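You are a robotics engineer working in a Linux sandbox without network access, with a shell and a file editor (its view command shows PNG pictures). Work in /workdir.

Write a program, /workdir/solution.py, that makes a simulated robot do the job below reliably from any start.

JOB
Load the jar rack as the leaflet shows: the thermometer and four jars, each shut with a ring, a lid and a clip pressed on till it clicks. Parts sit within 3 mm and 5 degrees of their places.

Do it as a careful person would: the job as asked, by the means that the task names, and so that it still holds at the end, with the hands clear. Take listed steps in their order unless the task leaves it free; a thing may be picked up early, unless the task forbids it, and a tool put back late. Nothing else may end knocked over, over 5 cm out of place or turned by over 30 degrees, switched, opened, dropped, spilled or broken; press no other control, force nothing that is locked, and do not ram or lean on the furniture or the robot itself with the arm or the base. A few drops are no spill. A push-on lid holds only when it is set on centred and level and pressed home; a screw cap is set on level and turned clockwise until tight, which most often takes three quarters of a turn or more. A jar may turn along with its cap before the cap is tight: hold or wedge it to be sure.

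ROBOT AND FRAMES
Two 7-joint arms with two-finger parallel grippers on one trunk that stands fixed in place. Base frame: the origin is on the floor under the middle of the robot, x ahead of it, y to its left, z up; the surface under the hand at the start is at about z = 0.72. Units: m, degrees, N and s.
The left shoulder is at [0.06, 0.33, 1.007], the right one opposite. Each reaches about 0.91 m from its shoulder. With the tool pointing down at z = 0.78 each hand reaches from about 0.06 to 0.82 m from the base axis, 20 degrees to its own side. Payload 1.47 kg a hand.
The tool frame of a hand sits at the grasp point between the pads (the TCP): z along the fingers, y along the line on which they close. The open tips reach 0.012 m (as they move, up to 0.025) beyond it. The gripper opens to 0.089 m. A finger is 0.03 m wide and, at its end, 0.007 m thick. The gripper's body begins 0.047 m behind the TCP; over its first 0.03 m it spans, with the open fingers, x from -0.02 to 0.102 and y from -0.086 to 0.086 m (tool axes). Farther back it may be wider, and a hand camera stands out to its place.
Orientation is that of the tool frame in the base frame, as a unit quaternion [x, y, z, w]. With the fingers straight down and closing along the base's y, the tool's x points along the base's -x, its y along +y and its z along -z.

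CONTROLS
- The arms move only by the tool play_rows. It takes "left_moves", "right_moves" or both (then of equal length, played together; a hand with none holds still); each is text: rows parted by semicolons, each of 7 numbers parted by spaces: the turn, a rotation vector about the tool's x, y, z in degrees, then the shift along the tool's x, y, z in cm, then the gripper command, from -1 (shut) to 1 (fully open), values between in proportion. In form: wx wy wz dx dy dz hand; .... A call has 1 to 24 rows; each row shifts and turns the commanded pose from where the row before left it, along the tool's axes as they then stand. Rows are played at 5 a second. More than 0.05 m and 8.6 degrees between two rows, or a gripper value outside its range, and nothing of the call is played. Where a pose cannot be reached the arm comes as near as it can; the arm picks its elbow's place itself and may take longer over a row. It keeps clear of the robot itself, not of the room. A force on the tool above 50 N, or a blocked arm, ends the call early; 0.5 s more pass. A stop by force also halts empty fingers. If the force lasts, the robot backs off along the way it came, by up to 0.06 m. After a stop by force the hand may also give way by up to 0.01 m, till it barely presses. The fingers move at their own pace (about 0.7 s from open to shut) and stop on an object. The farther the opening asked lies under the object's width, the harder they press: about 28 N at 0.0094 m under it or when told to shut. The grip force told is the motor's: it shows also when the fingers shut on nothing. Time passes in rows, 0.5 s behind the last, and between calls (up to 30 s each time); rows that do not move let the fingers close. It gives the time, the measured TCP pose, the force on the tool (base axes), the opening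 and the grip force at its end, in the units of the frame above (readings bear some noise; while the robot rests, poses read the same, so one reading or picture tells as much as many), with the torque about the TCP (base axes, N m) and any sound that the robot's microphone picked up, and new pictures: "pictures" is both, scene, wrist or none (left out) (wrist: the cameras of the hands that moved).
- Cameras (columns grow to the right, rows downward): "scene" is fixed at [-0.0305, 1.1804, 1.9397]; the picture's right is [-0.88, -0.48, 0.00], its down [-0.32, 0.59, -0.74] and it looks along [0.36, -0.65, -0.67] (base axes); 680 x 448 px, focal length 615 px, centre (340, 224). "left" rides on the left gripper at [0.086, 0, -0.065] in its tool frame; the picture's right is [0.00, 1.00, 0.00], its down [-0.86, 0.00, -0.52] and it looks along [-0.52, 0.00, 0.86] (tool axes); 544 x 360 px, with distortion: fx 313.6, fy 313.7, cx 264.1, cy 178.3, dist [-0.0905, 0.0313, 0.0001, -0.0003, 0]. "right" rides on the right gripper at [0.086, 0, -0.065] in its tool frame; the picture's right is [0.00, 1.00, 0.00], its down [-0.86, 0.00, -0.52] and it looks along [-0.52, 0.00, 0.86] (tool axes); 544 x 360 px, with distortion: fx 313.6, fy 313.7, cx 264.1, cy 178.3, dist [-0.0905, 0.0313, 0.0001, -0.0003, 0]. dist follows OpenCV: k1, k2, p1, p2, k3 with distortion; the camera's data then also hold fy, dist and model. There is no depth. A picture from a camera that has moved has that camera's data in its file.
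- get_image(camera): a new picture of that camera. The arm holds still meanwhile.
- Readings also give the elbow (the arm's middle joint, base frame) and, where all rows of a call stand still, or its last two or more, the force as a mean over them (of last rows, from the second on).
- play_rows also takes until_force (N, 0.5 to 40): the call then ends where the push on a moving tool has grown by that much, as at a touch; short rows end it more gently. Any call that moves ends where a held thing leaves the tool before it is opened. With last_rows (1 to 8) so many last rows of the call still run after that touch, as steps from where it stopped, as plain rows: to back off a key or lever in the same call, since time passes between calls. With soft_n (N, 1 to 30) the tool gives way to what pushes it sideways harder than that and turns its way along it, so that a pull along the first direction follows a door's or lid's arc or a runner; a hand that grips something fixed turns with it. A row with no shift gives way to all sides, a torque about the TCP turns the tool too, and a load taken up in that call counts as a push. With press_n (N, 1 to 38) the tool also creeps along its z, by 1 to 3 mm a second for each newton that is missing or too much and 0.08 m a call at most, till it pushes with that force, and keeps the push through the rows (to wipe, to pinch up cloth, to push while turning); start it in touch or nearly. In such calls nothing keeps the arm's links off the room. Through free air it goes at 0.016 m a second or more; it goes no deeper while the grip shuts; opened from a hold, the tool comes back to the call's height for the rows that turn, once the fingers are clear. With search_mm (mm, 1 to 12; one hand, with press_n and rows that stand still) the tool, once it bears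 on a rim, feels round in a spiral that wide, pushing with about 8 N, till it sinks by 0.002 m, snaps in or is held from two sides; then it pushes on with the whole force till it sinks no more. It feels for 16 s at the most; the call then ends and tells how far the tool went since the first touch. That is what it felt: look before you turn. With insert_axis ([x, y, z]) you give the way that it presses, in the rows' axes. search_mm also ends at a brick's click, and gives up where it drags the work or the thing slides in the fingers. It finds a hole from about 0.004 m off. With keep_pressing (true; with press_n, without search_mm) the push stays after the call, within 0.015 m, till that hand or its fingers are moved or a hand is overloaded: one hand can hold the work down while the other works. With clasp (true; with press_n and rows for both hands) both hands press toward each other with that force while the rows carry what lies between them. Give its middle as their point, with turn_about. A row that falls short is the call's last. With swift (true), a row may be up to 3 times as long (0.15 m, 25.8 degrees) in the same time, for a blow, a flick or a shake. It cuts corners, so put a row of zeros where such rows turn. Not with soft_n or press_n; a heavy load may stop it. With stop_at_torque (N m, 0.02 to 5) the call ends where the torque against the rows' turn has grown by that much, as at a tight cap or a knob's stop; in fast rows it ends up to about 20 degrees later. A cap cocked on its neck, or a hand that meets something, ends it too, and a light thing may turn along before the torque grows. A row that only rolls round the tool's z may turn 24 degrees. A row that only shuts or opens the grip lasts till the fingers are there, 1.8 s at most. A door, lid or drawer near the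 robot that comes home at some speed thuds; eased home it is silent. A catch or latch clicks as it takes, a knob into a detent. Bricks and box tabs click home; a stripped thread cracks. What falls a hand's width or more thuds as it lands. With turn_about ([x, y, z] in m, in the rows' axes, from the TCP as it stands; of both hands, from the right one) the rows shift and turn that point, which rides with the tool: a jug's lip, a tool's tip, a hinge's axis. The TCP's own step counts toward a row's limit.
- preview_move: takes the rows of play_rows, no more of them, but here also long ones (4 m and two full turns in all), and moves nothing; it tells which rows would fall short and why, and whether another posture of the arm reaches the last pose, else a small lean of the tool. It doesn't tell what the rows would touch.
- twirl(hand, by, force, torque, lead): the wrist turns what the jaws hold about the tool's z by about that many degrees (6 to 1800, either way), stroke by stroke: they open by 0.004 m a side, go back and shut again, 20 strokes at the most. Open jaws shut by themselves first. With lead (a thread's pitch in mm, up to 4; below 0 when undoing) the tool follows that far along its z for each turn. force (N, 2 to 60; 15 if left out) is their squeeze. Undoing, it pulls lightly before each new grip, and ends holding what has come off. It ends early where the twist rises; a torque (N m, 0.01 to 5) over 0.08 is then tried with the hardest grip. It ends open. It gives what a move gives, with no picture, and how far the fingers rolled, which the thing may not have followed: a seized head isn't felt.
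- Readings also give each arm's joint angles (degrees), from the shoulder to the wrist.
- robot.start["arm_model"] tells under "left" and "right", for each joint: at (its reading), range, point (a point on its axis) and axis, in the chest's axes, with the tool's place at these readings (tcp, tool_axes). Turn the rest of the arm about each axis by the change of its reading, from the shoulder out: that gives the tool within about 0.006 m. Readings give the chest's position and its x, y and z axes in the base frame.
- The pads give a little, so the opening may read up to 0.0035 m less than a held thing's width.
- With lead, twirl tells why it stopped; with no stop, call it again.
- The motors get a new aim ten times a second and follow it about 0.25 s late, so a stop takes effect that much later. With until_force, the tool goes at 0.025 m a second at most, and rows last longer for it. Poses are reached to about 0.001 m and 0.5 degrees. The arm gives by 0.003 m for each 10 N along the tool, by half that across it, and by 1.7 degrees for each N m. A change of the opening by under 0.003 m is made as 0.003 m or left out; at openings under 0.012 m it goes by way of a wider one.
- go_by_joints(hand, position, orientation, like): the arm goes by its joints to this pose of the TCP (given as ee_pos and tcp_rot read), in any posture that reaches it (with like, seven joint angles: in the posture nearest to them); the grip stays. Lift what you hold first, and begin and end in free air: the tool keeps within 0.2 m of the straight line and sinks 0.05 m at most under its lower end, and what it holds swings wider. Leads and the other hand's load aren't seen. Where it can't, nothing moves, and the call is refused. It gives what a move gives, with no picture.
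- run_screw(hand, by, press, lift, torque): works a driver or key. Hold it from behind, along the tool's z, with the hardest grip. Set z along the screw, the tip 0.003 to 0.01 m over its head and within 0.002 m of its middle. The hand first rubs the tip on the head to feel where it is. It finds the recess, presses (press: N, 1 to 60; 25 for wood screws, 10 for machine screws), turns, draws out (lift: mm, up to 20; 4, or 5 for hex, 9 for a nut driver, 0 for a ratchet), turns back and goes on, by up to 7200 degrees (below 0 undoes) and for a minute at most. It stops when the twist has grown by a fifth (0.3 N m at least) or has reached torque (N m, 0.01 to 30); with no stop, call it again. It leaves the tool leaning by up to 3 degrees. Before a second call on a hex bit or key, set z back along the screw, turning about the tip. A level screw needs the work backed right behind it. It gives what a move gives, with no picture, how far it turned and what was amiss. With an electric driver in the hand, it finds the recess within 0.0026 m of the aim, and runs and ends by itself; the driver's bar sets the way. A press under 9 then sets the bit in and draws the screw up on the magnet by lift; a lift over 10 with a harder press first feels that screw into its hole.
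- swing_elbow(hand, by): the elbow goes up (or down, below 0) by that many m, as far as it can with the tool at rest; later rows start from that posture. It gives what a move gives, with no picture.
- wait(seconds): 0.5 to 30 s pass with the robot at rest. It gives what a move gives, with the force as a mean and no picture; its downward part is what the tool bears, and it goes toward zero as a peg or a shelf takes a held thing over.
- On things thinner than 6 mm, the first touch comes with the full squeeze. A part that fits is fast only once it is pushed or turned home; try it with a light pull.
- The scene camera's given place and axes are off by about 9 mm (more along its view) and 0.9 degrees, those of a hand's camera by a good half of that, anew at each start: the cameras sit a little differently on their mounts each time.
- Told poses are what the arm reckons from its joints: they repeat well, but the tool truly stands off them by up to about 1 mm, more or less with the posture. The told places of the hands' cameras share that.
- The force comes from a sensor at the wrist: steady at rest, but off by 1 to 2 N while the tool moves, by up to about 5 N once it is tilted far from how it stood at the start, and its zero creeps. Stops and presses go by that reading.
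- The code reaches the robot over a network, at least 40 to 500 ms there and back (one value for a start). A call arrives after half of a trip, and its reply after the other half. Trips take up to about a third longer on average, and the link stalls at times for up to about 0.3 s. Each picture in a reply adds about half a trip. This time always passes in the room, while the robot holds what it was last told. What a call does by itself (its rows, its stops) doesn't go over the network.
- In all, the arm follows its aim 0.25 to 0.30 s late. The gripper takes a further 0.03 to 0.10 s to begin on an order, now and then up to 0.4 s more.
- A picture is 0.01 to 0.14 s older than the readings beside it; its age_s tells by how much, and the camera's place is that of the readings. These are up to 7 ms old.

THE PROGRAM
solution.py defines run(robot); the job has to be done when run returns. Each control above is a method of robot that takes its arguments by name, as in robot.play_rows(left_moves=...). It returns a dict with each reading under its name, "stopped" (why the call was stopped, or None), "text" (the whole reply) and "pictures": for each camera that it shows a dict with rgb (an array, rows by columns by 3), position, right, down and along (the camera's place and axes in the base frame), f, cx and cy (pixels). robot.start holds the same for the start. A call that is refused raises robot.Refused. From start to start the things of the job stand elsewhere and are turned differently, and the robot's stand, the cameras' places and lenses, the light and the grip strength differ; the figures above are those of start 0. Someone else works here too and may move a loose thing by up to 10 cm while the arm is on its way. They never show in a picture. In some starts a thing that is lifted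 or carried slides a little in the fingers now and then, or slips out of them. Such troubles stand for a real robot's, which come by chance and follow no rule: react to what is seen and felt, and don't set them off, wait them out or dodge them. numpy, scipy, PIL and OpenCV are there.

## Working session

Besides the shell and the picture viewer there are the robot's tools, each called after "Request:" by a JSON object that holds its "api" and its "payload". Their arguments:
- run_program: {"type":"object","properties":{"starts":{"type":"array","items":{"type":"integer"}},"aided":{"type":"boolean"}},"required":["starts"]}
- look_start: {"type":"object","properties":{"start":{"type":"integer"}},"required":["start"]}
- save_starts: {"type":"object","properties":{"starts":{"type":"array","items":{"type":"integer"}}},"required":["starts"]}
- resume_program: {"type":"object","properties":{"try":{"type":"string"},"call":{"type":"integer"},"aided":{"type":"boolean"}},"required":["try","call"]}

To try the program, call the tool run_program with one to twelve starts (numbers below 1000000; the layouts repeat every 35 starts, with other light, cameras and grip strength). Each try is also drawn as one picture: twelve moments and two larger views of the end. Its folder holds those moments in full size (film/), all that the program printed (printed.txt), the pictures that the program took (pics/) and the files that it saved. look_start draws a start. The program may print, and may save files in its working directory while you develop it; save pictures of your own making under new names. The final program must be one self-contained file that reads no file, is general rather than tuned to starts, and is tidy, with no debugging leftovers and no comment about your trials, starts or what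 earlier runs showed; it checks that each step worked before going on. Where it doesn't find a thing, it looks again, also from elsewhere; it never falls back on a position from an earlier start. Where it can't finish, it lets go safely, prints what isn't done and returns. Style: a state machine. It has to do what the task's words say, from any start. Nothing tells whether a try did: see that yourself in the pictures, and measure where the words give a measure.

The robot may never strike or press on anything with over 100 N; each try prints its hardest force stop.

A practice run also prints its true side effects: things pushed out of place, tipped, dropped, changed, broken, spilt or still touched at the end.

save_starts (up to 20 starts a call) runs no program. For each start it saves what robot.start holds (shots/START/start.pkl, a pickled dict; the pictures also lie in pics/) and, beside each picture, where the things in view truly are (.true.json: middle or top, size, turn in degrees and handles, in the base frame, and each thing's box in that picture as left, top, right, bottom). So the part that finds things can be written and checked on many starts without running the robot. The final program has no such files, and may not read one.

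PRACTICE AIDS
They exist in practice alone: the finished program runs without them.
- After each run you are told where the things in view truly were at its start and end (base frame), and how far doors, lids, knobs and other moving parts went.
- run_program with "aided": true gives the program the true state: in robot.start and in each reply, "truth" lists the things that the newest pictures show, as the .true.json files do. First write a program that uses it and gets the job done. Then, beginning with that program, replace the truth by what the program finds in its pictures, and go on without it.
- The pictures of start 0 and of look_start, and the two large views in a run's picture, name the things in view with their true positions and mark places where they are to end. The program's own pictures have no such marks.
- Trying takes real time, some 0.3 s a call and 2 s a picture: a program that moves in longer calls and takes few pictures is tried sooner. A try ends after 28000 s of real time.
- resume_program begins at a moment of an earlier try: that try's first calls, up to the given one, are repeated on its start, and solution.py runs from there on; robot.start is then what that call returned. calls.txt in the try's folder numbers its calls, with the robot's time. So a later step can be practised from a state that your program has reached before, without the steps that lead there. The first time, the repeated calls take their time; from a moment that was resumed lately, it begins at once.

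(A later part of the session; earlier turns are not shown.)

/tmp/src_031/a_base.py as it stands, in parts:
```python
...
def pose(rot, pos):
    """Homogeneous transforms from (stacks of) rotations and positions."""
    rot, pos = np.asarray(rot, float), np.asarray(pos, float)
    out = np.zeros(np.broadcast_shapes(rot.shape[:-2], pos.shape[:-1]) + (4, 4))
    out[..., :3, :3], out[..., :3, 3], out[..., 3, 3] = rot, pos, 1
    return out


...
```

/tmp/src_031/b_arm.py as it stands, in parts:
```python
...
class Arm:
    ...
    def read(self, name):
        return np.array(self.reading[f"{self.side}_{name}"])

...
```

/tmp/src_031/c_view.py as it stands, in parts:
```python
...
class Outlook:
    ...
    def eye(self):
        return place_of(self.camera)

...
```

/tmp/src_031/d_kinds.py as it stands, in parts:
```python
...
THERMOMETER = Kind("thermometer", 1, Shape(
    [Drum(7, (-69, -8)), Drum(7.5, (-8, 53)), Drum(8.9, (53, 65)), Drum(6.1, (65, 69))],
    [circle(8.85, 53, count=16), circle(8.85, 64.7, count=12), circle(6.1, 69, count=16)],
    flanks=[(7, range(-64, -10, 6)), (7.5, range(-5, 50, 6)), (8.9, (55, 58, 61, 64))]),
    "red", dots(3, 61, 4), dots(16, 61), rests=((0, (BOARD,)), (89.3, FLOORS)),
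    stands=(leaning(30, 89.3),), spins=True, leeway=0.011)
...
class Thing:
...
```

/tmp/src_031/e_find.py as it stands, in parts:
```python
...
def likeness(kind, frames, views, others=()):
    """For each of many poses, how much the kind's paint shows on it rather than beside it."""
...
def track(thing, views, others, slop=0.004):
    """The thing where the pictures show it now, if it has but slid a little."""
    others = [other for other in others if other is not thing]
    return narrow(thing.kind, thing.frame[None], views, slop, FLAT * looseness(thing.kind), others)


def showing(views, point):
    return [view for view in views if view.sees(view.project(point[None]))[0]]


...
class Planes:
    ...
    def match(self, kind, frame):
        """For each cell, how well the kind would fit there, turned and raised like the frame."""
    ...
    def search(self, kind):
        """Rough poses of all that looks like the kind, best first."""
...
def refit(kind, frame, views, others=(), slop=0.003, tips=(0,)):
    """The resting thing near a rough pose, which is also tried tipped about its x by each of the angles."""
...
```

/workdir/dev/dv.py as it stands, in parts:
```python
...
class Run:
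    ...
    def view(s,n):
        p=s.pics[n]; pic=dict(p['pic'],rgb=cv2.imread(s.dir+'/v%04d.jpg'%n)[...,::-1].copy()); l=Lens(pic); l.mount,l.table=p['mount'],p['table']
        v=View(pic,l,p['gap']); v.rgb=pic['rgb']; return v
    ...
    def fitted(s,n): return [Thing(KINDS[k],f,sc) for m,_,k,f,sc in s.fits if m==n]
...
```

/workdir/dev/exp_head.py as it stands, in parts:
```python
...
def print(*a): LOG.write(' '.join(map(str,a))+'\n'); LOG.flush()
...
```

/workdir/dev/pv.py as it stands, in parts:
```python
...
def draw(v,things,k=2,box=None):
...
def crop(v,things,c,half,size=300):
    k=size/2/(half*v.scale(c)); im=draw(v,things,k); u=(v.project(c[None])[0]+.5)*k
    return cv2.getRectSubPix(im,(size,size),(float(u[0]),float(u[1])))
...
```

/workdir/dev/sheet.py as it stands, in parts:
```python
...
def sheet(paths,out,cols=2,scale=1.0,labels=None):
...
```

View /workdir/runs/031_start80/film.png

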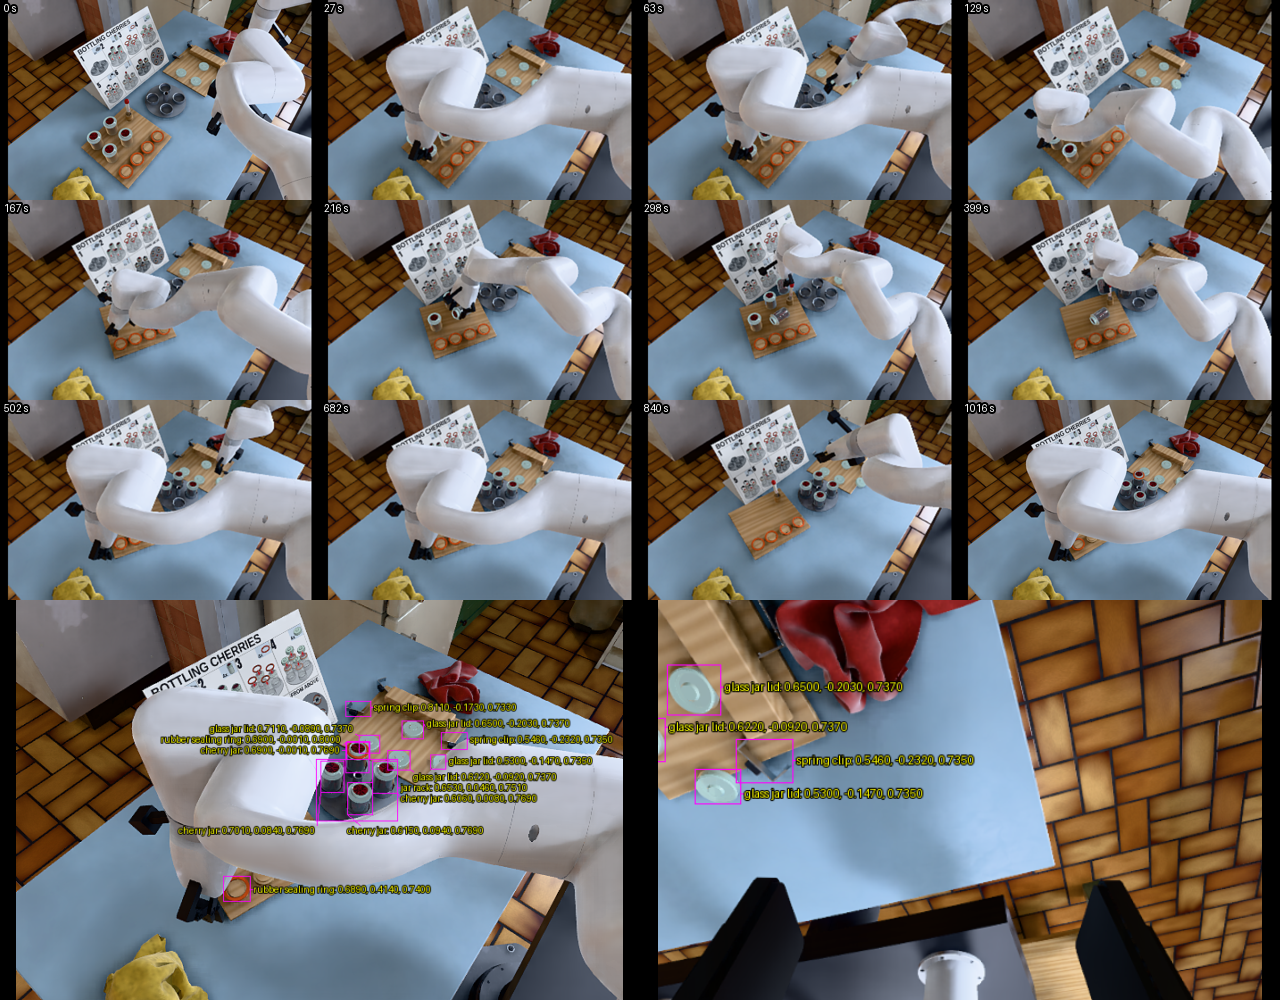

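```bash
cd /workdir; for s in 46 42 72 73 75 76 79 80 52 65 69 66; do echo -n "$s: "; grep -m1 "find_parts therm" runs/031_start$s/log.txt | cut -c1-100; echo; done; dev/r <<'E'
r=Run('031_start80')
ns=[n for n in r.pics if n<=37]; print(ns,[r.pics[n]['side'] for n in ns])
mt={r.pics[n]['side']:(r.pics[n]['mount'],r.pics[n]['table']) for n in r.pics if 37<n<101}
for n in ns: r.pics[n]['mount'],r.pics[n]['table']=mt[r.pics[n]['side']]
th=Thing(THERMOMETER,pose(np.eye(3),[.7412,.2895,.798]))
V=[r.view(n) for n in ns]
things=r.things(40)
ims=[]
for n,v in zip(ns,V):
    if showing([v],th.place):
        t=track(th,[v],things); print(n,t.score,likeness(THERMOMETER,t.frame[None],[v],things))
        ims.append(crop(v,[],th.place+.03*Z,.06,250))
hi=[v for n,v in zip(ns,V) if n in (2,3,4,5,6,7,8,9,10,11,12,13,14,15,16,17,18,19,20)]
print(refit(THERMOMETER,th.frame,hi,things).score)
sheet(ims,'out/a.png',4)
E
```

```text
46:      find_parts therm 0.45 (741.9 290.2 798.0) t0.0 ERR [-0.1  0.2 -0. ] t0 y-90.0

42:      find_parts therm 0.42 (607.6 -239.4 798.0) t0.0 ERR [-0.4  0.6  0. ] t0 y90.0

72:      find_parts therm 0.42 (691.5 140.3 798.0) t0.0 ERR [-0.5  0.3 -0. ] t0 y-90.0

73:      find_parts therm 0.44 (742.1 190.1 798.0) t0.0 ERR [ 0.1  0.1 -0. ] t0 y-90.0

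75:      find_parts therm 0.37 (739.7 145.7 797.0) t5.0 ERR [ 0.7  0.7 -1. ] t5 y-98.0

76:      find_parts therm 0.42 (692.2 239.7 798.0) t0.0 ERR [ 0.2 -0.3 -0. ] t0 y-90.0

79:      find_parts therm 0.45 (700.7 245.3 798.0) t0.0 ERR [-0.3  1.3 -0. ] t0 y-90.0

80:      find_parts therm 0.39 (781.6 195.6 797.2) t5.9 ERR [-1.4  0.6 -0.8] t6 y-107.0

52:      find_parts therm 0.40 (742.1 290.3 798.0) t0.0 ERR [ 0.1  0.3 -0. ] t0 y-90.0

65:      find_parts therm 0.41 (601.4 -224.2 796.9) t5.1 ERR [ 0.4 -0.2 -1.1] t5 y88.0

69:      find_parts therm 0.46 (697.1 339.3 798.0) t0.0 ERR [ 0.1 -1.7 -0. ] t0 y-90.0

66:      find_parts therm 0.43 (690.3 240.8 798.0) t0.0 ERR [-0.7 -0.2  0. ] t0 y-91.0

[5, 7, 9, 11, 15, 17, 19, 21, 24, 26, 28, 32, 34, 37] ['left', 'left', 'left', 'left', 'right', 'right', 'right', 'right', 'right', 'right', 'right', 'left', 'left', 'left']
5 0.5349484131766501 [0.8]
7 0.4756647140829474 [0.9]
9 0.4569667709162431 [0.6]
11 0.4166793275102246 [0.6]
24 0.13554986839078698 [0.]
28 0.2750582104671823 [0.3]
34 0.5723323583024151 [0.9]
0.43991336986415297
```

View /workdir/out/a.png

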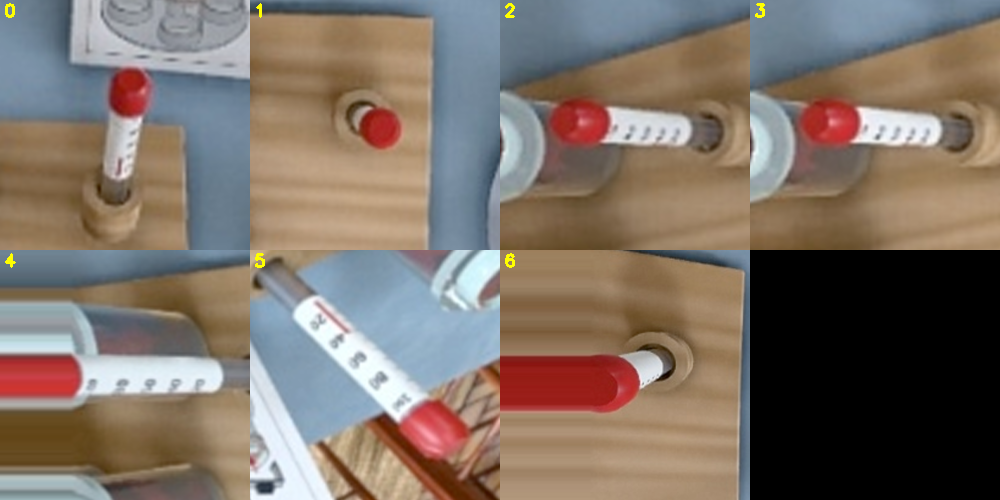

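```bash
cd /workdir; dev/lg 031_start65 35 260 'look|find_parts (ring|lid|clip)' | cut -c1-170 | head -175
```

```text
SORT_OUT #36
 find_parts jar 0.80 (557.2 -424.9 769.0) t0.0 ERR [0.2 0.1 0.] t0 y116.0
 find_parts jar 0.77 (605.4 -333.9 769.0) t0.0 ERR [0.4 0.1 0.] t0 y24.0
 find_parts jar 0.74 (672.0 -439.8 769.0) t0.0 ERR [0. 0.2 -0.] t0 y-172.0
 find_parts jar 0.69 (688.4 -282.4 769.0) t0.0 ERR [0.4 0.6 -0.] t0 y-91.0
 MOVE jar 0.77 (605.4 -333.9 769.0) t0.0 ERR [0.4 0.1 0.] t0 y24.0 right hold 0 10>10 seat 2 [710.9 -25.8 769.] t0 held [-4.8 0. 45.]
GRASP #36
 jar 0.69 (605.3 -333.9 769.0) t0.0 ERR [0.3 0.1 0.] t0 y24.0
 #42 [602.2 -333.8 814.1] F [0.1 0.1 0.1] gap 74.4/74.00 0.10N
 left -0.7
 #43 [602.3 -333.6 814.2] F [0.3 0.6 0.1] gap 53.6/44.50 23.90N
CARRY #44
 jar 0.58 (682.9 3.1 839.1) t1.3 ERR [-0.1 -0.9 0.1] t2 y43.0
 jar 0.60 (684.5 3.6 839.9) t3.2 ERR [1.5 -0.4 0.9] t2 y43.0
 load [-5.4 -0.2 44.6] change [-0.6 -0.2 -0.5] [0.3 0.7 0.1]
 rack 0.52 (671.5 -73.7 720.0) t0.0 y93.6 ERR [0.5 -0.7 -31.] t0 y94.0
PUT #46
 #47 [709. -28. 884.1] F [0.2 0.1 -2.] gap 53.6/44.50 24.60N
 #48 [708.3 -27.6 814.] F [-0.1 0.4 -1.5] gap 53.6/44.50 24.20N !the force on the tool change
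 left -0.1 touch
VERIFY #51
 jar 0.76 (711.2 -27.3 769.0) t0.0 ERR [0.2 -0.3 -0.] t0 y43.0
 jar 0.76 (711.2 -27.3 768.9) t0.2 ERR [0.2 -0.3 -0.1] t0 y43.0
 MOVE jar 0.69 (688.4 -282.4 769.0) t0.0 ERR [0.4 0.6 -0.] t0 y-91.0 right hold 0 10>10 seat 0 [717.1 -113.9 769.] t0 held [-4.8 0. 45.]
GRASP #53
 jar 0.67 (688.3 -283.0 769.0) t0.0 ERR [0.3 0. -0.] t0 y-91.0
 #58 [684.9 -282.8 815.] F [0.2 0. 0.1] gap 73.9/74.00 0.00N
 left 0.5
 #59 [684.9 -282.9 815.] F [0.4 -0.1 0.2] gap 53.1/44.50 21.90N
CARRY #60
 jar 0.61 (718.3 -114.2 839.1) t0.6 ERR [1.3 -0.2 0.1] t0 y-80.0
 jar 0.62 (718.2 -113.8 839.2) t1.0 ERR [1.2 0.2 0.2] t0 y-80.0
 load [-4.5 0. 44.9] change [0.2 0. -0.1] [-0.1 0.5 -0.]
 rack 0.50 (671.2 -73.3 720.0) t0.0 y93.5 ERR [0.2 -0.3 -31.] t0 y94.0
PUT #62
 #63 [713.7 -114.7 884.2] F [0. 0. -2.1] gap 53.1/44.50 21.70N
 #64 [713.4 -114.6 815.1] F [0.2 0.3 -1.4] gap 53.1/44.50 22.10N !the force on the tool change
 left 0.9 touch
VERIFY #67
 jar 0.75 (716.4 -113.7 769.0) t0.0 ERR [0.4 0.3 0.] t0 y-80.0
 jar 0.75 (716.4 -113.6 768.9) t0.3 ERR [0.4 0.4 -0.1] t0 y-80.0
 MOVE jar 0.80 (557.2 -424.9 769.0) t0.0 ERR [0.2 0.1 0.] t0 y116.0 right hold 0 0>0 seat 1 [630.9 -118.9 769.] t0 held [-0. 0. 45.5]
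GRASP #69
 jar 0.68 (557.3 -425.1 769.0) t0.0 ERR [0.3 -0.1 -0.] t0 y116.0
 #74 [557.1 -425.3 815.4] F [0.2 -0.1 0.1] gap 73.9/74.00 0.10N
 left 0.3
 #75 [557.1 -425.2 815.4] F [0.3 0. 0.3] gap 53.6/44.50 23.40N
CARRY #76
 jar 0.22 (630.9 -112.0 829.7) t1.0
 jar 0.23 (630.4 -104.5 834.9) t4.7
 load [-0. 0. 45.5] change [0. 0. 0.] [0. 0. 0.]
 rack 0.62 (671.4 -73.6 720.0) t0.0 y93.7 ERR [0.4 -0.6 -31.] t0 y94.0
PUT #78
 #79 [631.1 -119. 884.] F [0.1 0.1 -1.9] gap 53.6/44.50 22.70N
 #80 [631.1 -119.9 807.1] F [0. 0.1 -1.9] gap 53.6/44.50 22.10N
 left -7.4
VERIFY #83
 jar 0.14 (624.8 -122.7 769.0) t0.0
 jar 0.31 (623.1 -119.1 777.3) t4.6
 TROUBLE the jar does not lie as it should
RECOVER #85
INSPECT #85
 #87 swing_elbow 0.03897041141355273 [623.4 -105.9 874.8] F [0.5 0.6 0.1] gap 88.8/0.00 0.10N
INSPECT #90
 MOVE jar 0.74 (672.0 -439.8 769.0) t0.0 ERR [0. 0.2 -0.] t0 y-172.0 right hold 0 0>0 seat 1 [631.2 -119.2 769.] t0 held [-0. 0. 45.5]
GRASP #94
 jar 0.70 (672.3 -439.9 769.0) t0.0 ERR [0.3 0.1 0.] t0 y-172.0
 #99 [671.8 -439.9 814.9] F [0.2 0. 0.1] gap 73.9/74.00 0.10N
 left -0.4
 #100 [672. -439.7 815.5] F [0.4 0.1 0.4] gap 54.1/44.50 23.30N
CARRY #101
 jar 0.59 (630.8 -118.1 838.3) t0.9 ERR [-0.2 0.9 0.3] t0 y162.0
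 jar 0.58 (630.7 -118.1 838.4) t1.0 ERR [-0.3 0.9 0.4] t0 y162.0
 load [0.2 -0.1 45.6] change [0.2 -0.1 0.2] [0.3 0.2 -0.]
 rack 0.62 (671.4 -73.6 720.0) t0.0 y93.6 ERR [0.4 -0.6 -31.] t0 y94.0
PUT #103
 #104 [630.5 -119.6 884.9] F [0.2 0.1 -2.1] gap 54.1/44.50 22.70N
 #105 [630.2 -118.6 877.2] F [-0.1 0.1 -2.] gap 54.1/44.50 23.20N !touch
 left 61.4 touch
 #106 [630.4 -119.3 875.7] F [0.1 0. -2.] gap 54.1/44.50 23.00N
 #107 [630.7 -119.2 873.8] F [0.2 0.1 -1.8] gap 54.1/44.50 22.70N
 #108 [631. -118.3 872.4] F [0. 1.2 -0.4] gap 54.1/44.50 22.90N
 #109 [632. -119.4 873.9] F [0.1 0.2 -1.8] gap 54.1/44.50 23.20N
 #110 [631.2 -118.1 833.8] F [0.6 1.5 -1.6] gap 53.6/44.50 23.40N !the force on the tool change
CARRY #111
 #112 [631.2 -119.8 884.5] F [0.1 0.1 -1.8] gap 53.6/44.50 23.30N
 jar 0.15 (631.8 -123.2 831.7) t0.9 ERR [-0.2 -12.2 -8.3] t20 y162.0
 jar 0.32 (631.1 -114.0 837.4) t18.6 ERR [-0.9 -3. -2.6] t20 y162.0
 load [6.2 -0.4 46.4] change [6. -0.3 0.8] [-0.3 18.7 0.1]
 rack 0.56 (671.3 -73.4 720.0) t0.0 y93.5 ERR [0.3 -0.4 -31.] t0 y94.0
 jar 0.54 (632.2 -118.8 838.6) t0.9 ERR [0.2 -1.8 -0.4] t2 y161.0
 jar 0.52 (632.0 -118.9 838.5) t0.8 ERR [-0. -1.9 -0.5] t2 y161.0
 load [6.6 -0.1 46.] change [0.5 0.4 -0.4] [-0.4 0.1 0.1]
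 rack 0.56 (671.3 -73.6 720.0) t0.0 y93.7 ERR [0.3 -0.6 -31.] t0 y94.0
PUT #115
 #116 [631. -109.8 885.] F [0.2 0.1 -2.] gap 53.6/44.50 23.40N
 #117 [631. -109.6 834.8] F [0.8 1.6 -1.7] gap 54.1/44.50 23.30N !touch
 left 19.0 touch
 #118 [630.9 -108.8 833.5] F [0.5 2.4 -0.1] gap 54.1/44.50 23.40N
 #119 [631.2 -108.8 833.4] F [-0.1 1.9 4.2] gap 54.1/44.50 23.40N
 #120 [631.2 -108.9 833.4] F [-2.1 1.2 7.6] gap 54.1/44.50 23.50N
 #121 [631.3 -108.8 833.4] F [0.4 1. 0.2] gap 54.1/44.50 23.40N
 TROUBLE the jar did not go home
RECOVER #122
 #126 [663.5 -440.7 885.4] F [0.2 0. -2.] gap 54.1/44.50 23.20N
 #127 [663. -440.9 818.] F [0.2 0. -1.7] gap 54.1/44.50 23.20N !the force on the tool change
 left 2.4 touch
INSPECT #130
 find_parts jar 0.74 (652.6 -445.4 769.0) t0.0 ERR [-0.4 -0.4 0.] t0 y-99.0
INSPECT #134
 find_parts jar 0.71 (652.8 -445.3 769.0) t0.0 ERR [-0.2 -0.3 -0.] t0 y-99.0
 refit jar 0.71 (652.8 -445.3 769.0) t0.0 ERR [-0.2 -0.3 -0.] t0 y-99.0
INSPECT #138
 MOVE jar 0.71 (652.8 -445.3 769.0) t0.0 ERR [-0.2 -0.3 -0.] t0 y-99.0 right hold 0 0>0 seat 1 [631.2 -119.3 769.] t0 held [-0. 0. 45.5]
GRASP #142
 jar 0.68 (652.7 -445.3 769.0) t0.0 ERR [-0.3 -0.3 -0.] t0 y-99.0
 #147 [652.4 -445.1 814.9] F [0.3 -0.2 0.2] gap 73.9/74.00 0.00N
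 left -0.3
 #148 [652.6 -445.1 815.2] F [0.4 -0.1 0.6] gap 54.1/44.50 23.20N
CARRY #149
 jar 0.59 (632.5 -118.6 838.4) t0.7 ERR [-0.5 0.4 0.4] t0 y-86.0
 jar 0.60 (632.4 -118.5 838.4) t0.9 ERR [-0.6 0.5 0.4] t0 y-86.0
 load [0.5 0. 45.4] change [0.5 0. -0.1] [-0.1 0.3 0.]
 rack 0.53 (671.4 -73.6 720.0) t0.0 y93.6 ERR [0.4 -0.6 -31.] t0 y94.0
PUT #151
 #152 [631.1 -120. 885.1] F [0. 0.2 -2.2] gap 54.1/44.50 22.80N
 #153 [630.3 -118.5 874.6] F [0.1 0.2 -2.3] gap 53.6/44.50 23.90N !touch
 left 58.8 touch
 #154 [631.1 -119.2 873.8] F [0.3 0.5 -1.4] gap 53.6/44.50 23.60N
 #155 [631.2 -118.4 872.9] F [0.3 2.7 1.2] gap 54.1/44.50 23.50N
 #156 [630.8 -118.6 869.8] F [0.4 1.6 0.3] gap 53.6/44.50 23.80N
 #157 [631.2 -119.7 870.9] F [0.1 1. -1.6] gap 53.6/44.50 23.10N
 #158 [631.4 -119.3 833.8] F [0.9 2.4 -1.] gap 53.6/44.50 23.40N !the force on the tool change
CARRY #159
 #160 [631.5 -120. 883.9] F [0. -0.2 -1.9] gap 53.6/44.50 22.80N
 jar 0.14 (629.1 -113.1 838.5) t1.5 ERR [2.1 -4.1 -2.5] t26 y-86.0
 jar 0.09 (633.9 -123.3 825.1) t4.0 ERR [6.9 -14.3 -15.9] t26 y-86.0
 load [0.5 0. 45.4] change [0. 0. 0.] [0. 0. 0.]
 rack 0.45 (671.3 -73.4 720.0) t0.0 y93.5 ERR [0.3 -0.4 -31.] t0 y94.0
PUT #161
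 #162 [631.2 -118.5 884.5] F [0. -0.1 -1.9] gap 53.6/44.50 23.10N
 #163 [631.4 -119.2 833.6] F [-0.1 0. -1.8] gap 53.6/44.50 23.40N !touch
 left 18.2 touch
 #164 [631.4 -119.3 833.6] F [-1.3 -0.5 2.8] gap 53.6/44.50 23.60N
 #165 [631.1 -119.3 833.5] F [-1.1 -0.3 5.3] gap 53.6/44.50 23.60N
 #166 [631.2 -119.4 833.5] F [-2.3 -1.1 8.3] gap 53.6/44.50 23.40N
 #167 [630.7 -119.4 833.7] F [0.4 2.2 -1.4] gap 53.6/44.50 23.30N
 TROUBLE the jar did not go home
RECOVER #168
 #171 [652.2 -445. 885.3] F [0. 0. -1.8] gap 53.6/44.50 23.00N
 #172 [652.3 -445.6 818.] F [0.1 -0.1 -1.8] gap 53.6/44.50 23.50N !the force on the tool change
 left 3.0 touch
INSPECT #175
 find_parts jar 0.69 (682.6 -437.1 769.0) t0.0 ERR [0.6 -0.1 -0.] t0 y172.0
INSPECT #179
 find_parts jar 0.75 (682.6 -437.0 769.0) t0.0 ERR [0.6 -0. -0.] t0 y172.0
 refit jar 0.75 (682.6 -437.0 769.0) t0.0 ERR [0.6 -0. -0.] t0 y172.0
INSPECT #183
 MOVE jar 0.75 (682.6 -437.0 769.0) t0.0 ERR [0.6 -0. -0.] t0 y172.0 right hold 0 0>0 seat 1 [631. -119. 769.] t0 held [-0. 0. 45.5]
GRASP #187
 jar 0.68 (682.5 -436.8 769.0) t0.0 ERR [0.5 0.2 -0.] t0 y172.0
 #192 [682.2 -436.4 815.6] F [-0.1 -0.1 0.2] gap 73.9/74.00 0.10N
 left -0.0
 #193 [682.2 -436.3 815.8] F [0.1 -0.1 0.4] gap 53.6/44.50 23.30N
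CARRY #194
 #196 [632.3 -119.1 882.6] F [0. 0. -2.] gap 53.6/44.50 23.40N
 jar 0.61 (632.5 -119.6 836.2) t0.1 ERR [0.5 -0.6 0.2] t0 y13.0
 jar 0.62 (632.5 -119.5 836.2) t0.2 ERR [0.5 -0.5 0.2] t0 y13.0
 load [-0.4 -0. 45.8] change [-0.4 -0. 0.4] [-0.1 -0. -0.]
 rack 0.43 (671.1 -73.6 720.0) t0.0 y93.7 ERR [0.1 -0.6 -31.] t0 y94.0
PUT #197
 #198 [630.1 -118.2 883.1] F [0.2 0.1 -2.1] gap 53.6/44.50 23.20N
 #199 [630.2 -117.2 872.8] F [-0.2 0. -2.6] gap 53.6/44.50 23.50N !touch
 left 57.0 touch
 #200 [630.7 -118. 871.4] F [-0.1 0. -2.] gap 53.6/44.50 23.50N
```

View /workdir/runs/031_start65/film.png

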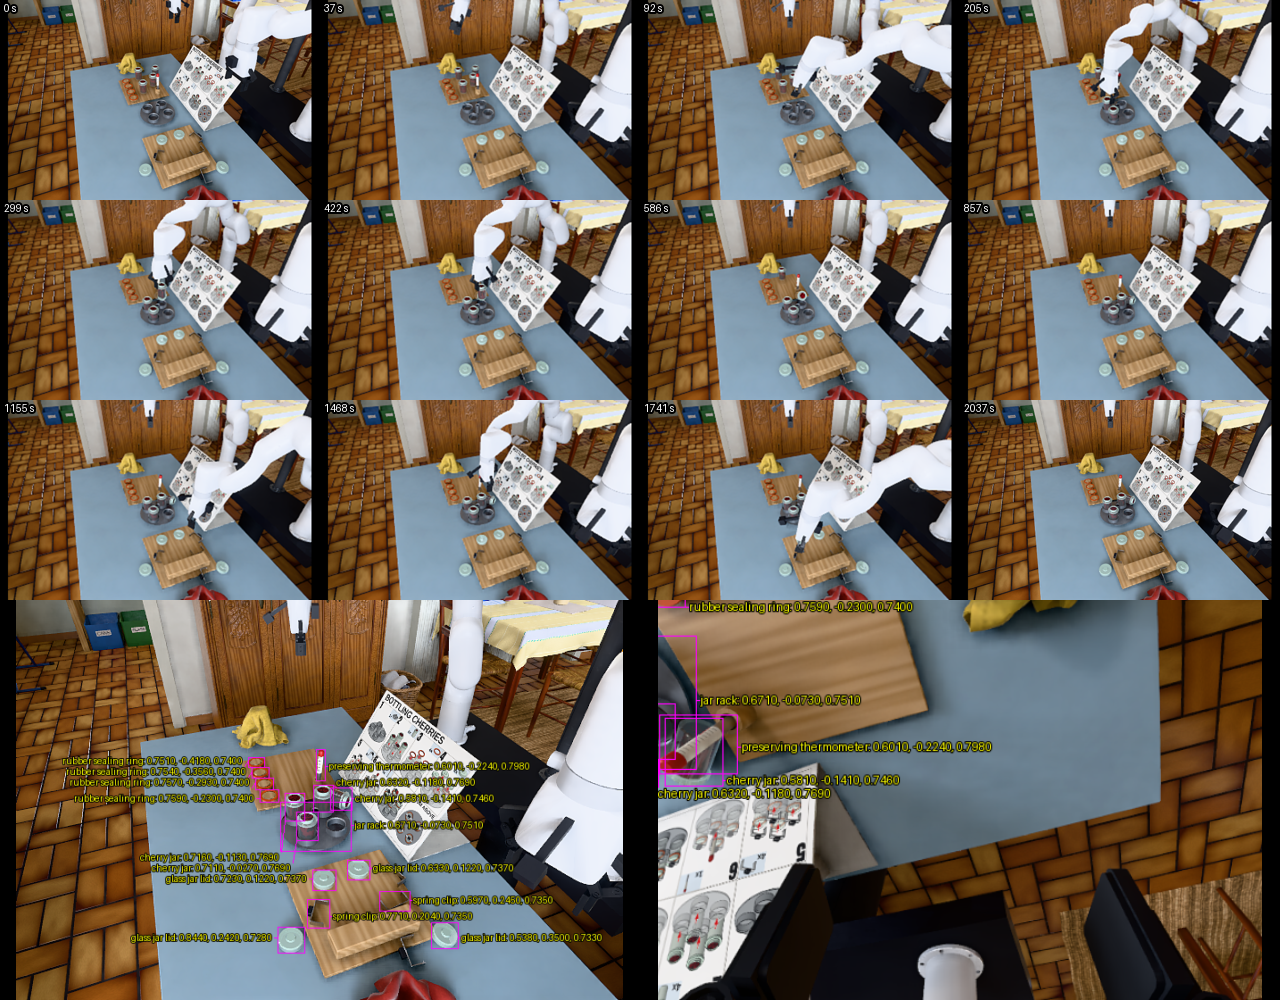

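```bash
cd /workdir; dev/lg 031_start65 260 600 'look|find_parts (ring|lid|clip)' | cut -c1-150 | grep -v "^ #" | head -70; dev/r <<'E'
r=Run('031_start65')
ns=[n for n in r.pics if 76<=n<=104]; print(ns)
ims=[draw(r.view(n),r.fitted(n)[:1],1) for n in ns]
for n in ns: print(n,[(np.round(1000*np.array(t['centre'])),t['tilt']) for t in r.pics[n]['truth'] if t['name']=='cherry jar'])
sheet(ims[:9],'out/a.png',3)
E
```

```text
 left 55.9 touch
 TROUBLE the jar did not go home
RECOVER #267
 left 3.5 touch
INSPECT #274
 find_parts jar 0.72 (620.8 -426.1 769.0) t0.0 ERR [-0.2 -0.1 -0.] t0 y-9.0
INSPECT #278
 find_parts jar 0.76 (621.0 -426.3 769.0) t0.0 ERR [-0. -0.3 -0.] t0 y-9.0
 refit jar 0.76 (621.0 -426.3 769.0) t0.0 ERR [-0. -0.3 -0.] t0 y-9.0
INSPECT #282
 MOVE jar 0.76 (621.0 -426.3 769.0) t0.0 ERR [-0. -0.3 -0.] t0 y-9.0 right hold 0 0>0 seat 1 [630.9 -119.2 769.] t0 held [-0. 0. 45.5]
GRASP #286
 jar 0.68 (620.8 -426.2 769.0) t0.0 ERR [-0.2 -0.2 0.] t0 y-9.0
 left -0.7
CARRY #293
 jar 0.48 (629.9 -119.3 840.3) t0.5 ERR [-2.1 2.7 2.3] t7 y177.0
 jar 0.59 (631.8 -122.1 838.4) t6.4 ERR [-0.2 -0.1 0.4] t7 y177.0
 load [2.9 0.1 45.4] change [2.9 0.1 -0.1] [-0.1 6.1 -0.]
 rack 0.54 (671.3 -73.6 720.0) t0.0 y93.6 ERR [0.3 -0.6 -31.] t0 y94.0
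 jar 0.60 (631.5 -119.2 838.0) t0.4 ERR [0.5 -0.2 -0.] t1 y177.0
 jar 0.59 (631.3 -118.9 837.8) t0.3 ERR [0.3 0.1 -0.2] t1 y177.0
 load [2.9 0.1 45.4] change [0. 0. -0.] [0. 0. -0.]
 rack 0.42 (671.1 -73.5 720.0) t0.0 y93.5 ERR [0.1 -0.5 -31.] t0 y94.0
PUT #298
 left 62.1 touch
CARRY #306
 jar 0.26 (624.1 -109.7 832.7) t0.8 ERR [-1.9 2.3 -7.3] t21 y178.0
 jar 0.64 (626.8 -113.1 839.9) t19.6 ERR [0.8 -1.1 -0.1] t21 y178.0
 load [-5.8 -0.1 44.3] change [-8.7 -0.1 -1.1] [0.3 -20. 0.]
 rack 0.59 (671.0 -73.3 720.0) t0.0 y93.5 ERR [-0. -0.3 -31.] t0 y94.0
 jar 0.64 (630.7 -120.1 838.0) t0.4 ERR [0.7 -1.1 1.] t1 y176.0
 jar 0.65 (631.0 -119.7 837.9) t0.4 ERR [1. -0.7 0.9] t1 y176.0
 load [-5.9 -0.1 44.3] change [-0. -0.1 -0.] [0.1 -0.1 0.]
 rack 0.53 (671.2 -73.4 720.0) t0.0 y93.5 ERR [0.2 -0.4 -31.] t0 y94.0
PUT #310
 left 0.5 touch
VERIFY #315
 jar 0.76 (631.6 -118.5 769.0) t0.0 ERR [-0.4 -0.5 0.] t0 y176.0
 jar 0.76 (631.6 -118.6 769.1) t0.2 ERR [-0.4 -0.6 0.1] t0 y176.0
COMB #317
INSPECT #317
 find_parts jar 0.51 (571.9 -154.1 745.9) t87.3 ERR [-0.1 -0.1 -0.1] t87 y40.0
INSPECT #321
 find_parts jar 0.52 (581.2 -142.0 745.8) t87.3 ERR [0.2 -1. -0.2] t87 y43.0
 refit jar 0.54 (581.2 -142.0 745.9) t87.3 ERR [0.2 -1. -0.1] t87 y43.0
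INSPECT #325
 refit lid 0.53 (537.3 350.9 731.9) t11.2 ERR [-0.7 0.9 -1.1] t11 y-55.0
INSPECT #330
 refit lid 0.60 (722.5 123.6 737.0) t0.0 ERR [-0.5 1.6 -0.] t0 y90.0
INSPECT #335
 refit clip 0.62 (559.7 168.7 735.0) t90.0 y-70.7
INSPECT #339
 refit clip 0.67 (596.6 245.7 735.0) t90.0 y-173.1 ERR [-0.4 0.7 -0.] t90 y-173.0
INSPECT #343
 refit clip 0.72 (626.7 359.2 731.5) t89.9 y84.6
INSPECT #347
 refit clip 0.59 (769.7 205.7 735.0) t90.0 y57.1 ERR [-1.3 1.7 -0.] t90 y57.0
SURVEY #351
 rack 0.45 (671.3 -72.7 720.0) t0.0 y94.1 ERR [0.3 0.3 -31.] t0 y94.0
 jar b 0.58 (670.5 -319.9 720.0) t0.0 y177.7
 lid b 0.54 (677.0 211.5 720.0) t0.0 y-179.9
 leafl 0.71 (506.3 -73.0 720.0) t0.0 y-178.2
SORT_OUT #364
 find_parts jar 0.52 (580.9 -140.9 745.9) t87.3 ERR [-0.1 0.1 -0.1] t87 y43.0
 find_parts therm 0.41 (601.4 -224.2 796.9) t5.1 ERR [0.4 -0.2 -1.1] t5 y88.0
INSPECT #364
 find_parts jar 0.60 (580.9 -141.8 745.8) t87.3 ERR [-0.1 -0.8 -0.2] t87 y43.0
 refit jar 0.60 (580.9 -141.8 745.8) t87.3 ERR [-0.1 -0.8 -0.2] t87 y43.0
INSPECT #368
 refit lid 0.53 (537.4 350.8 732.1) t11.1 ERR [-0.6 0.8 -0.9] t11 y-55.0
[78, 85, 88, 90, 92, 94, 96, 103]
78 [(array([ 672., -440.,  769.]), 0), (array([ 716., -114.,  769.]), 0), (array([ 630., -148.,  863.]), 87), (array([711., -27., 769.]), 0)]
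85 [(array([ 672., -440.,  769.]), 0), (array([ 716., -114.,  769.]), 0), (array([ 620., -168.,  762.]), 54), (array([711., -27., 769.]), 0)]
88 [(array([ 672., -440.,  769.]), 0), (array([ 716., -114.,  769.]), 0), (array([ 620., -168.,  762.]), 54), (array([711., -27., 769.]), 0)]
90 [(array([ 672., -440.,  769.]), 0), (array([ 716., -114.,  769.]), 0), (array([ 620., -168.,  762.]), 54), (array([711., -27., 769.]), 0)]
92 [(array([ 672., -440.,  769.]), 0), (array([ 716., -114.,  769.]), 0), (array([ 620., -168.,  762.]), 54), (array([711., -27., 769.]), 0)]
94 [(array([ 672., -440.,  769.]), 0), (array([ 716., -114.,  769.]), 0), (array([ 620., -168.,  762.]), 54), (array([711., -27., 769.]), 0)]
96 [(array([ 672., -440.,  769.]), 0), (array([ 716., -114.,  769.]), 0), (array([ 619., -168.,  762.]), 54), (array([711., -27., 769.]), 0)]
103 [(array([ 631., -119.,  838.]), 0), (array([ 716., -114.,  769.]), 0), (array([ 619., -168.,  762.]), 54), (array([711., -27., 769.]), 0)]
```

View /workdir/out/a.png

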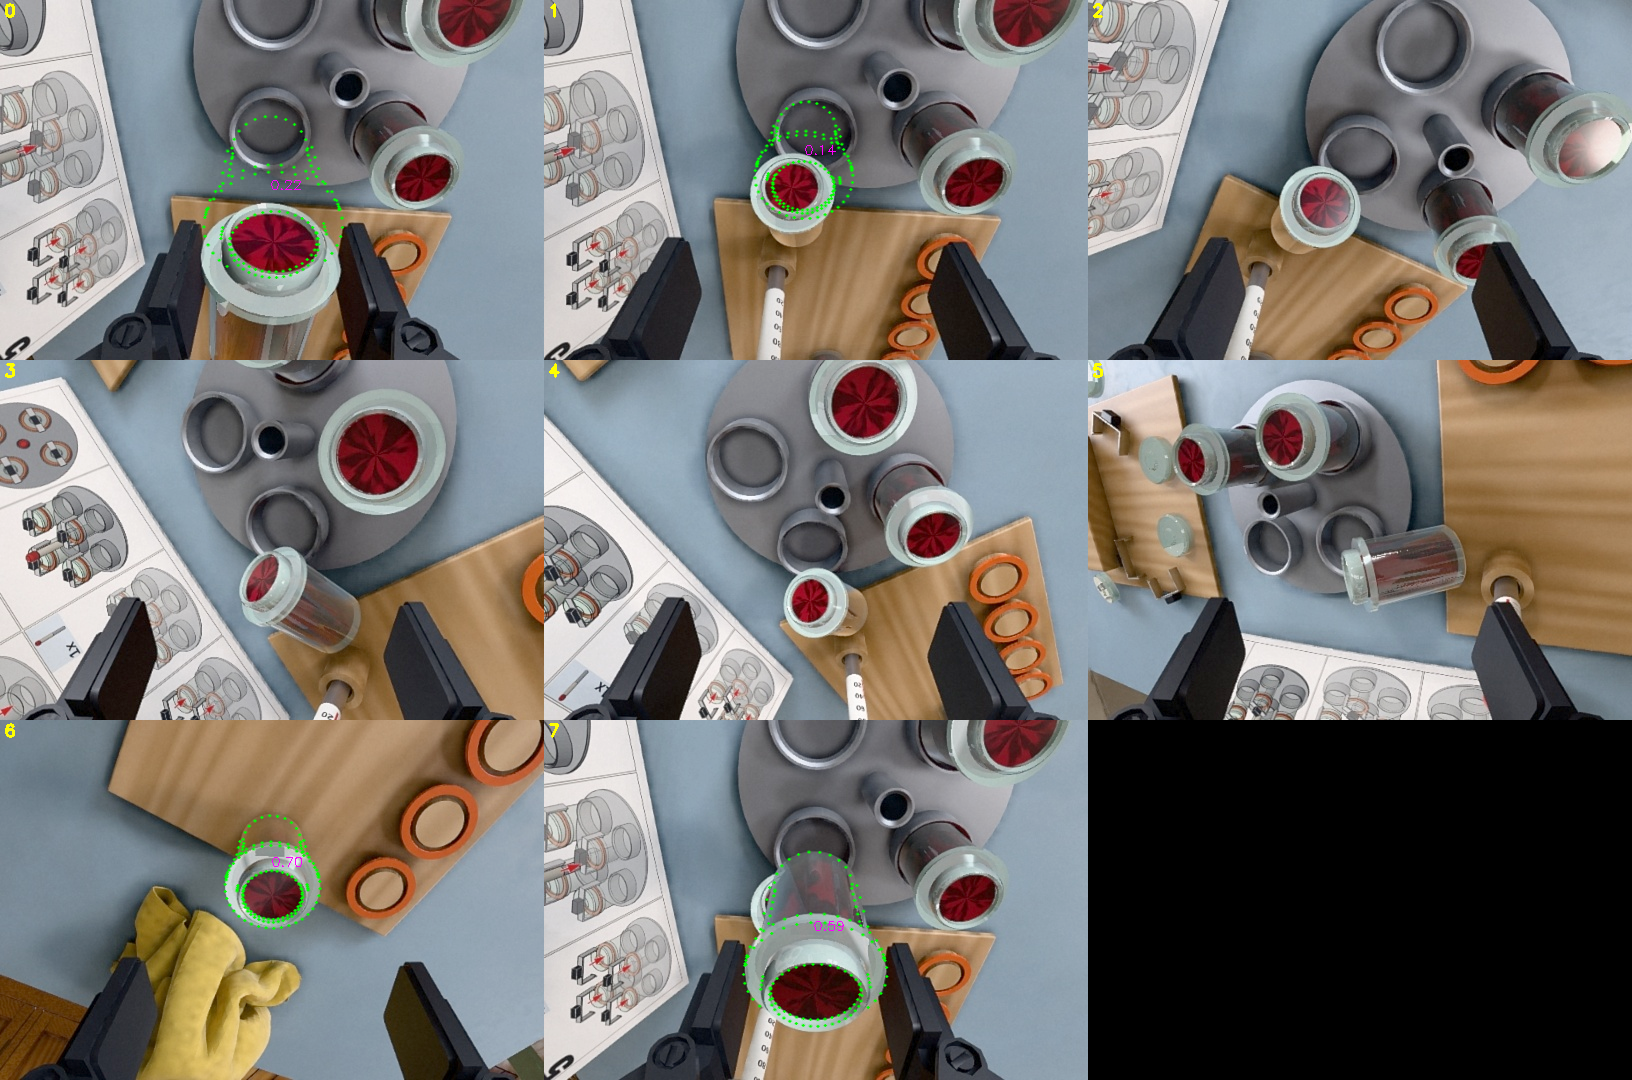

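```bash
cd /workdir; python - <<'E'
import glob,re
for f in sorted(glob.glob('runs/0[2-3]*/log.txt')):
    L=open(f).read().split('\n')
    state=''
    for i,l in enumerate(L):
        if re.match(r'[A-Z_]+ #',l): state=l.split()[0]
        if 'MOVE' in l: mv=l
        if 'left the tool' in l and 'TROUBLE' not in l:
            print(f[5:16],state,mv.split()[1],re.search(r'\(.*?\)',mv).group(0),re.search(r'\[.*?\]',l).group(0))
print()
for f in sorted(glob.glob('runs/0[2-3]*/log.txt')):
    L=open(f).read().split('\n')
    for i,l in enumerate(L):
        if l.strip().startswith('load') and re.search(r'change \[-?0\. +-?0\. +-?0\.\] \[-?0\. +-?0\. +-?0\.\]',l):
            print(f[5:16],L[i-2].strip()[7:90],'|',L[i-1].strip()[7:18])
E
```

```text
021_start36 CARRY clip (618.3 -200.5 735.0) [ 540.2 -218.7  812.7]
021_start42 GRASP jar (682.9 -287.5 769.0) [ 679.6 -288.6  884.1]
021_start59 GRASP jar (671.9 -417.6 769.0) [ 670.9 -418.9  879.9]
025_start36 CARRY clip (598.9 -293.9 751.6) [536.9 -83.6 888.9]
025_start43 CARRY clip (480.6 -288.8 730.8) [ 444.7 -199.4  820.9]
025_start43 CARRY clip (554.9 -138.5 735.0) [466.1  75.9 798.3]
025_start43 CARRY clip (457.9 -24.0 726.0) [430.7 161.  780.6]
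025_start43 GRASP therm (692.4 239.6 798.0) [691.3 239.5 919.8]
025_start59 GRASP lid (542.7 201.3 735.4) [528.2 202.2 822. ]
025_start60 GRASP clip (554.1 -43.5 735.0) [547.6 -31.  799.4]
031_start76 GRASP jar (608.0 449.4 769.0) [604.5 449.1 885.3]
031_start76 GRASP lid (576.9 -121.8 737.0) [ 583.  -128.7  826. ]
031_start80 CARRY jar (755.1 463.7 769.0) [720.6 146.1 888.5]

025_start43 ring 0.04 (680.0 28.4 869.2) t0.2 | ring 0.05 (
025_start43 clip 0.09 (460.7 -31.0 791.9) t90.2 y29.6 ERR [  4.7  -8.  -12.1] t112 y30.0 | clip 0.18 (
025_start46 jar 0.41 (560.8 84.9 838.2) t0.4 ERR [-0.2  5.9 12.2] t173 y-79.0 | jar 0.41 (5
025_start46 jar 0.40 (560.3 85.0 837.5) t0.0 ERR [-0.7  5.  12.5] t173 y-79.0 | jar 0.39 (5
025_start59 ring 0.04 (704.8 -18.4 867.2) t0.8 | ring 0.05 (
031_start65 jar 0.22 (630.9 -112.0 829.7) t1.0 | jar 0.23 (6
031_start65 jar 0.14 (629.1 -113.1 838.5) t1.5 ERR [ 2.1 -4.1 -2.5] t26 y-86.0 | jar 0.09 (6
031_start69 clip 0.18 (628.5 209.4 881.2) t0.3 y101.8 | clip 0.22 (
031_start69 clip 0.17 (629.7 213.7 882.4) t1.4 y100.9 | clip 0.23 (
031_start69 clip 0.09 (555.6 -48.5 798.3) t90.1 y30.8 | clip 0.12 (
031_start80 jar 0.21 (481.8 -26.8 813.6) t88.0 ERR [-0.2 -1.8 -0.4] t88 y178.0 | jar 0.22 (4
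031_start80 ring 0.04 (683.7 1.4 872.3) t0.2 | ring 0.04 (
031_start80 ring 0.04 (696.0 83.9 877.3) t0.9 | ring 0.04 (
```

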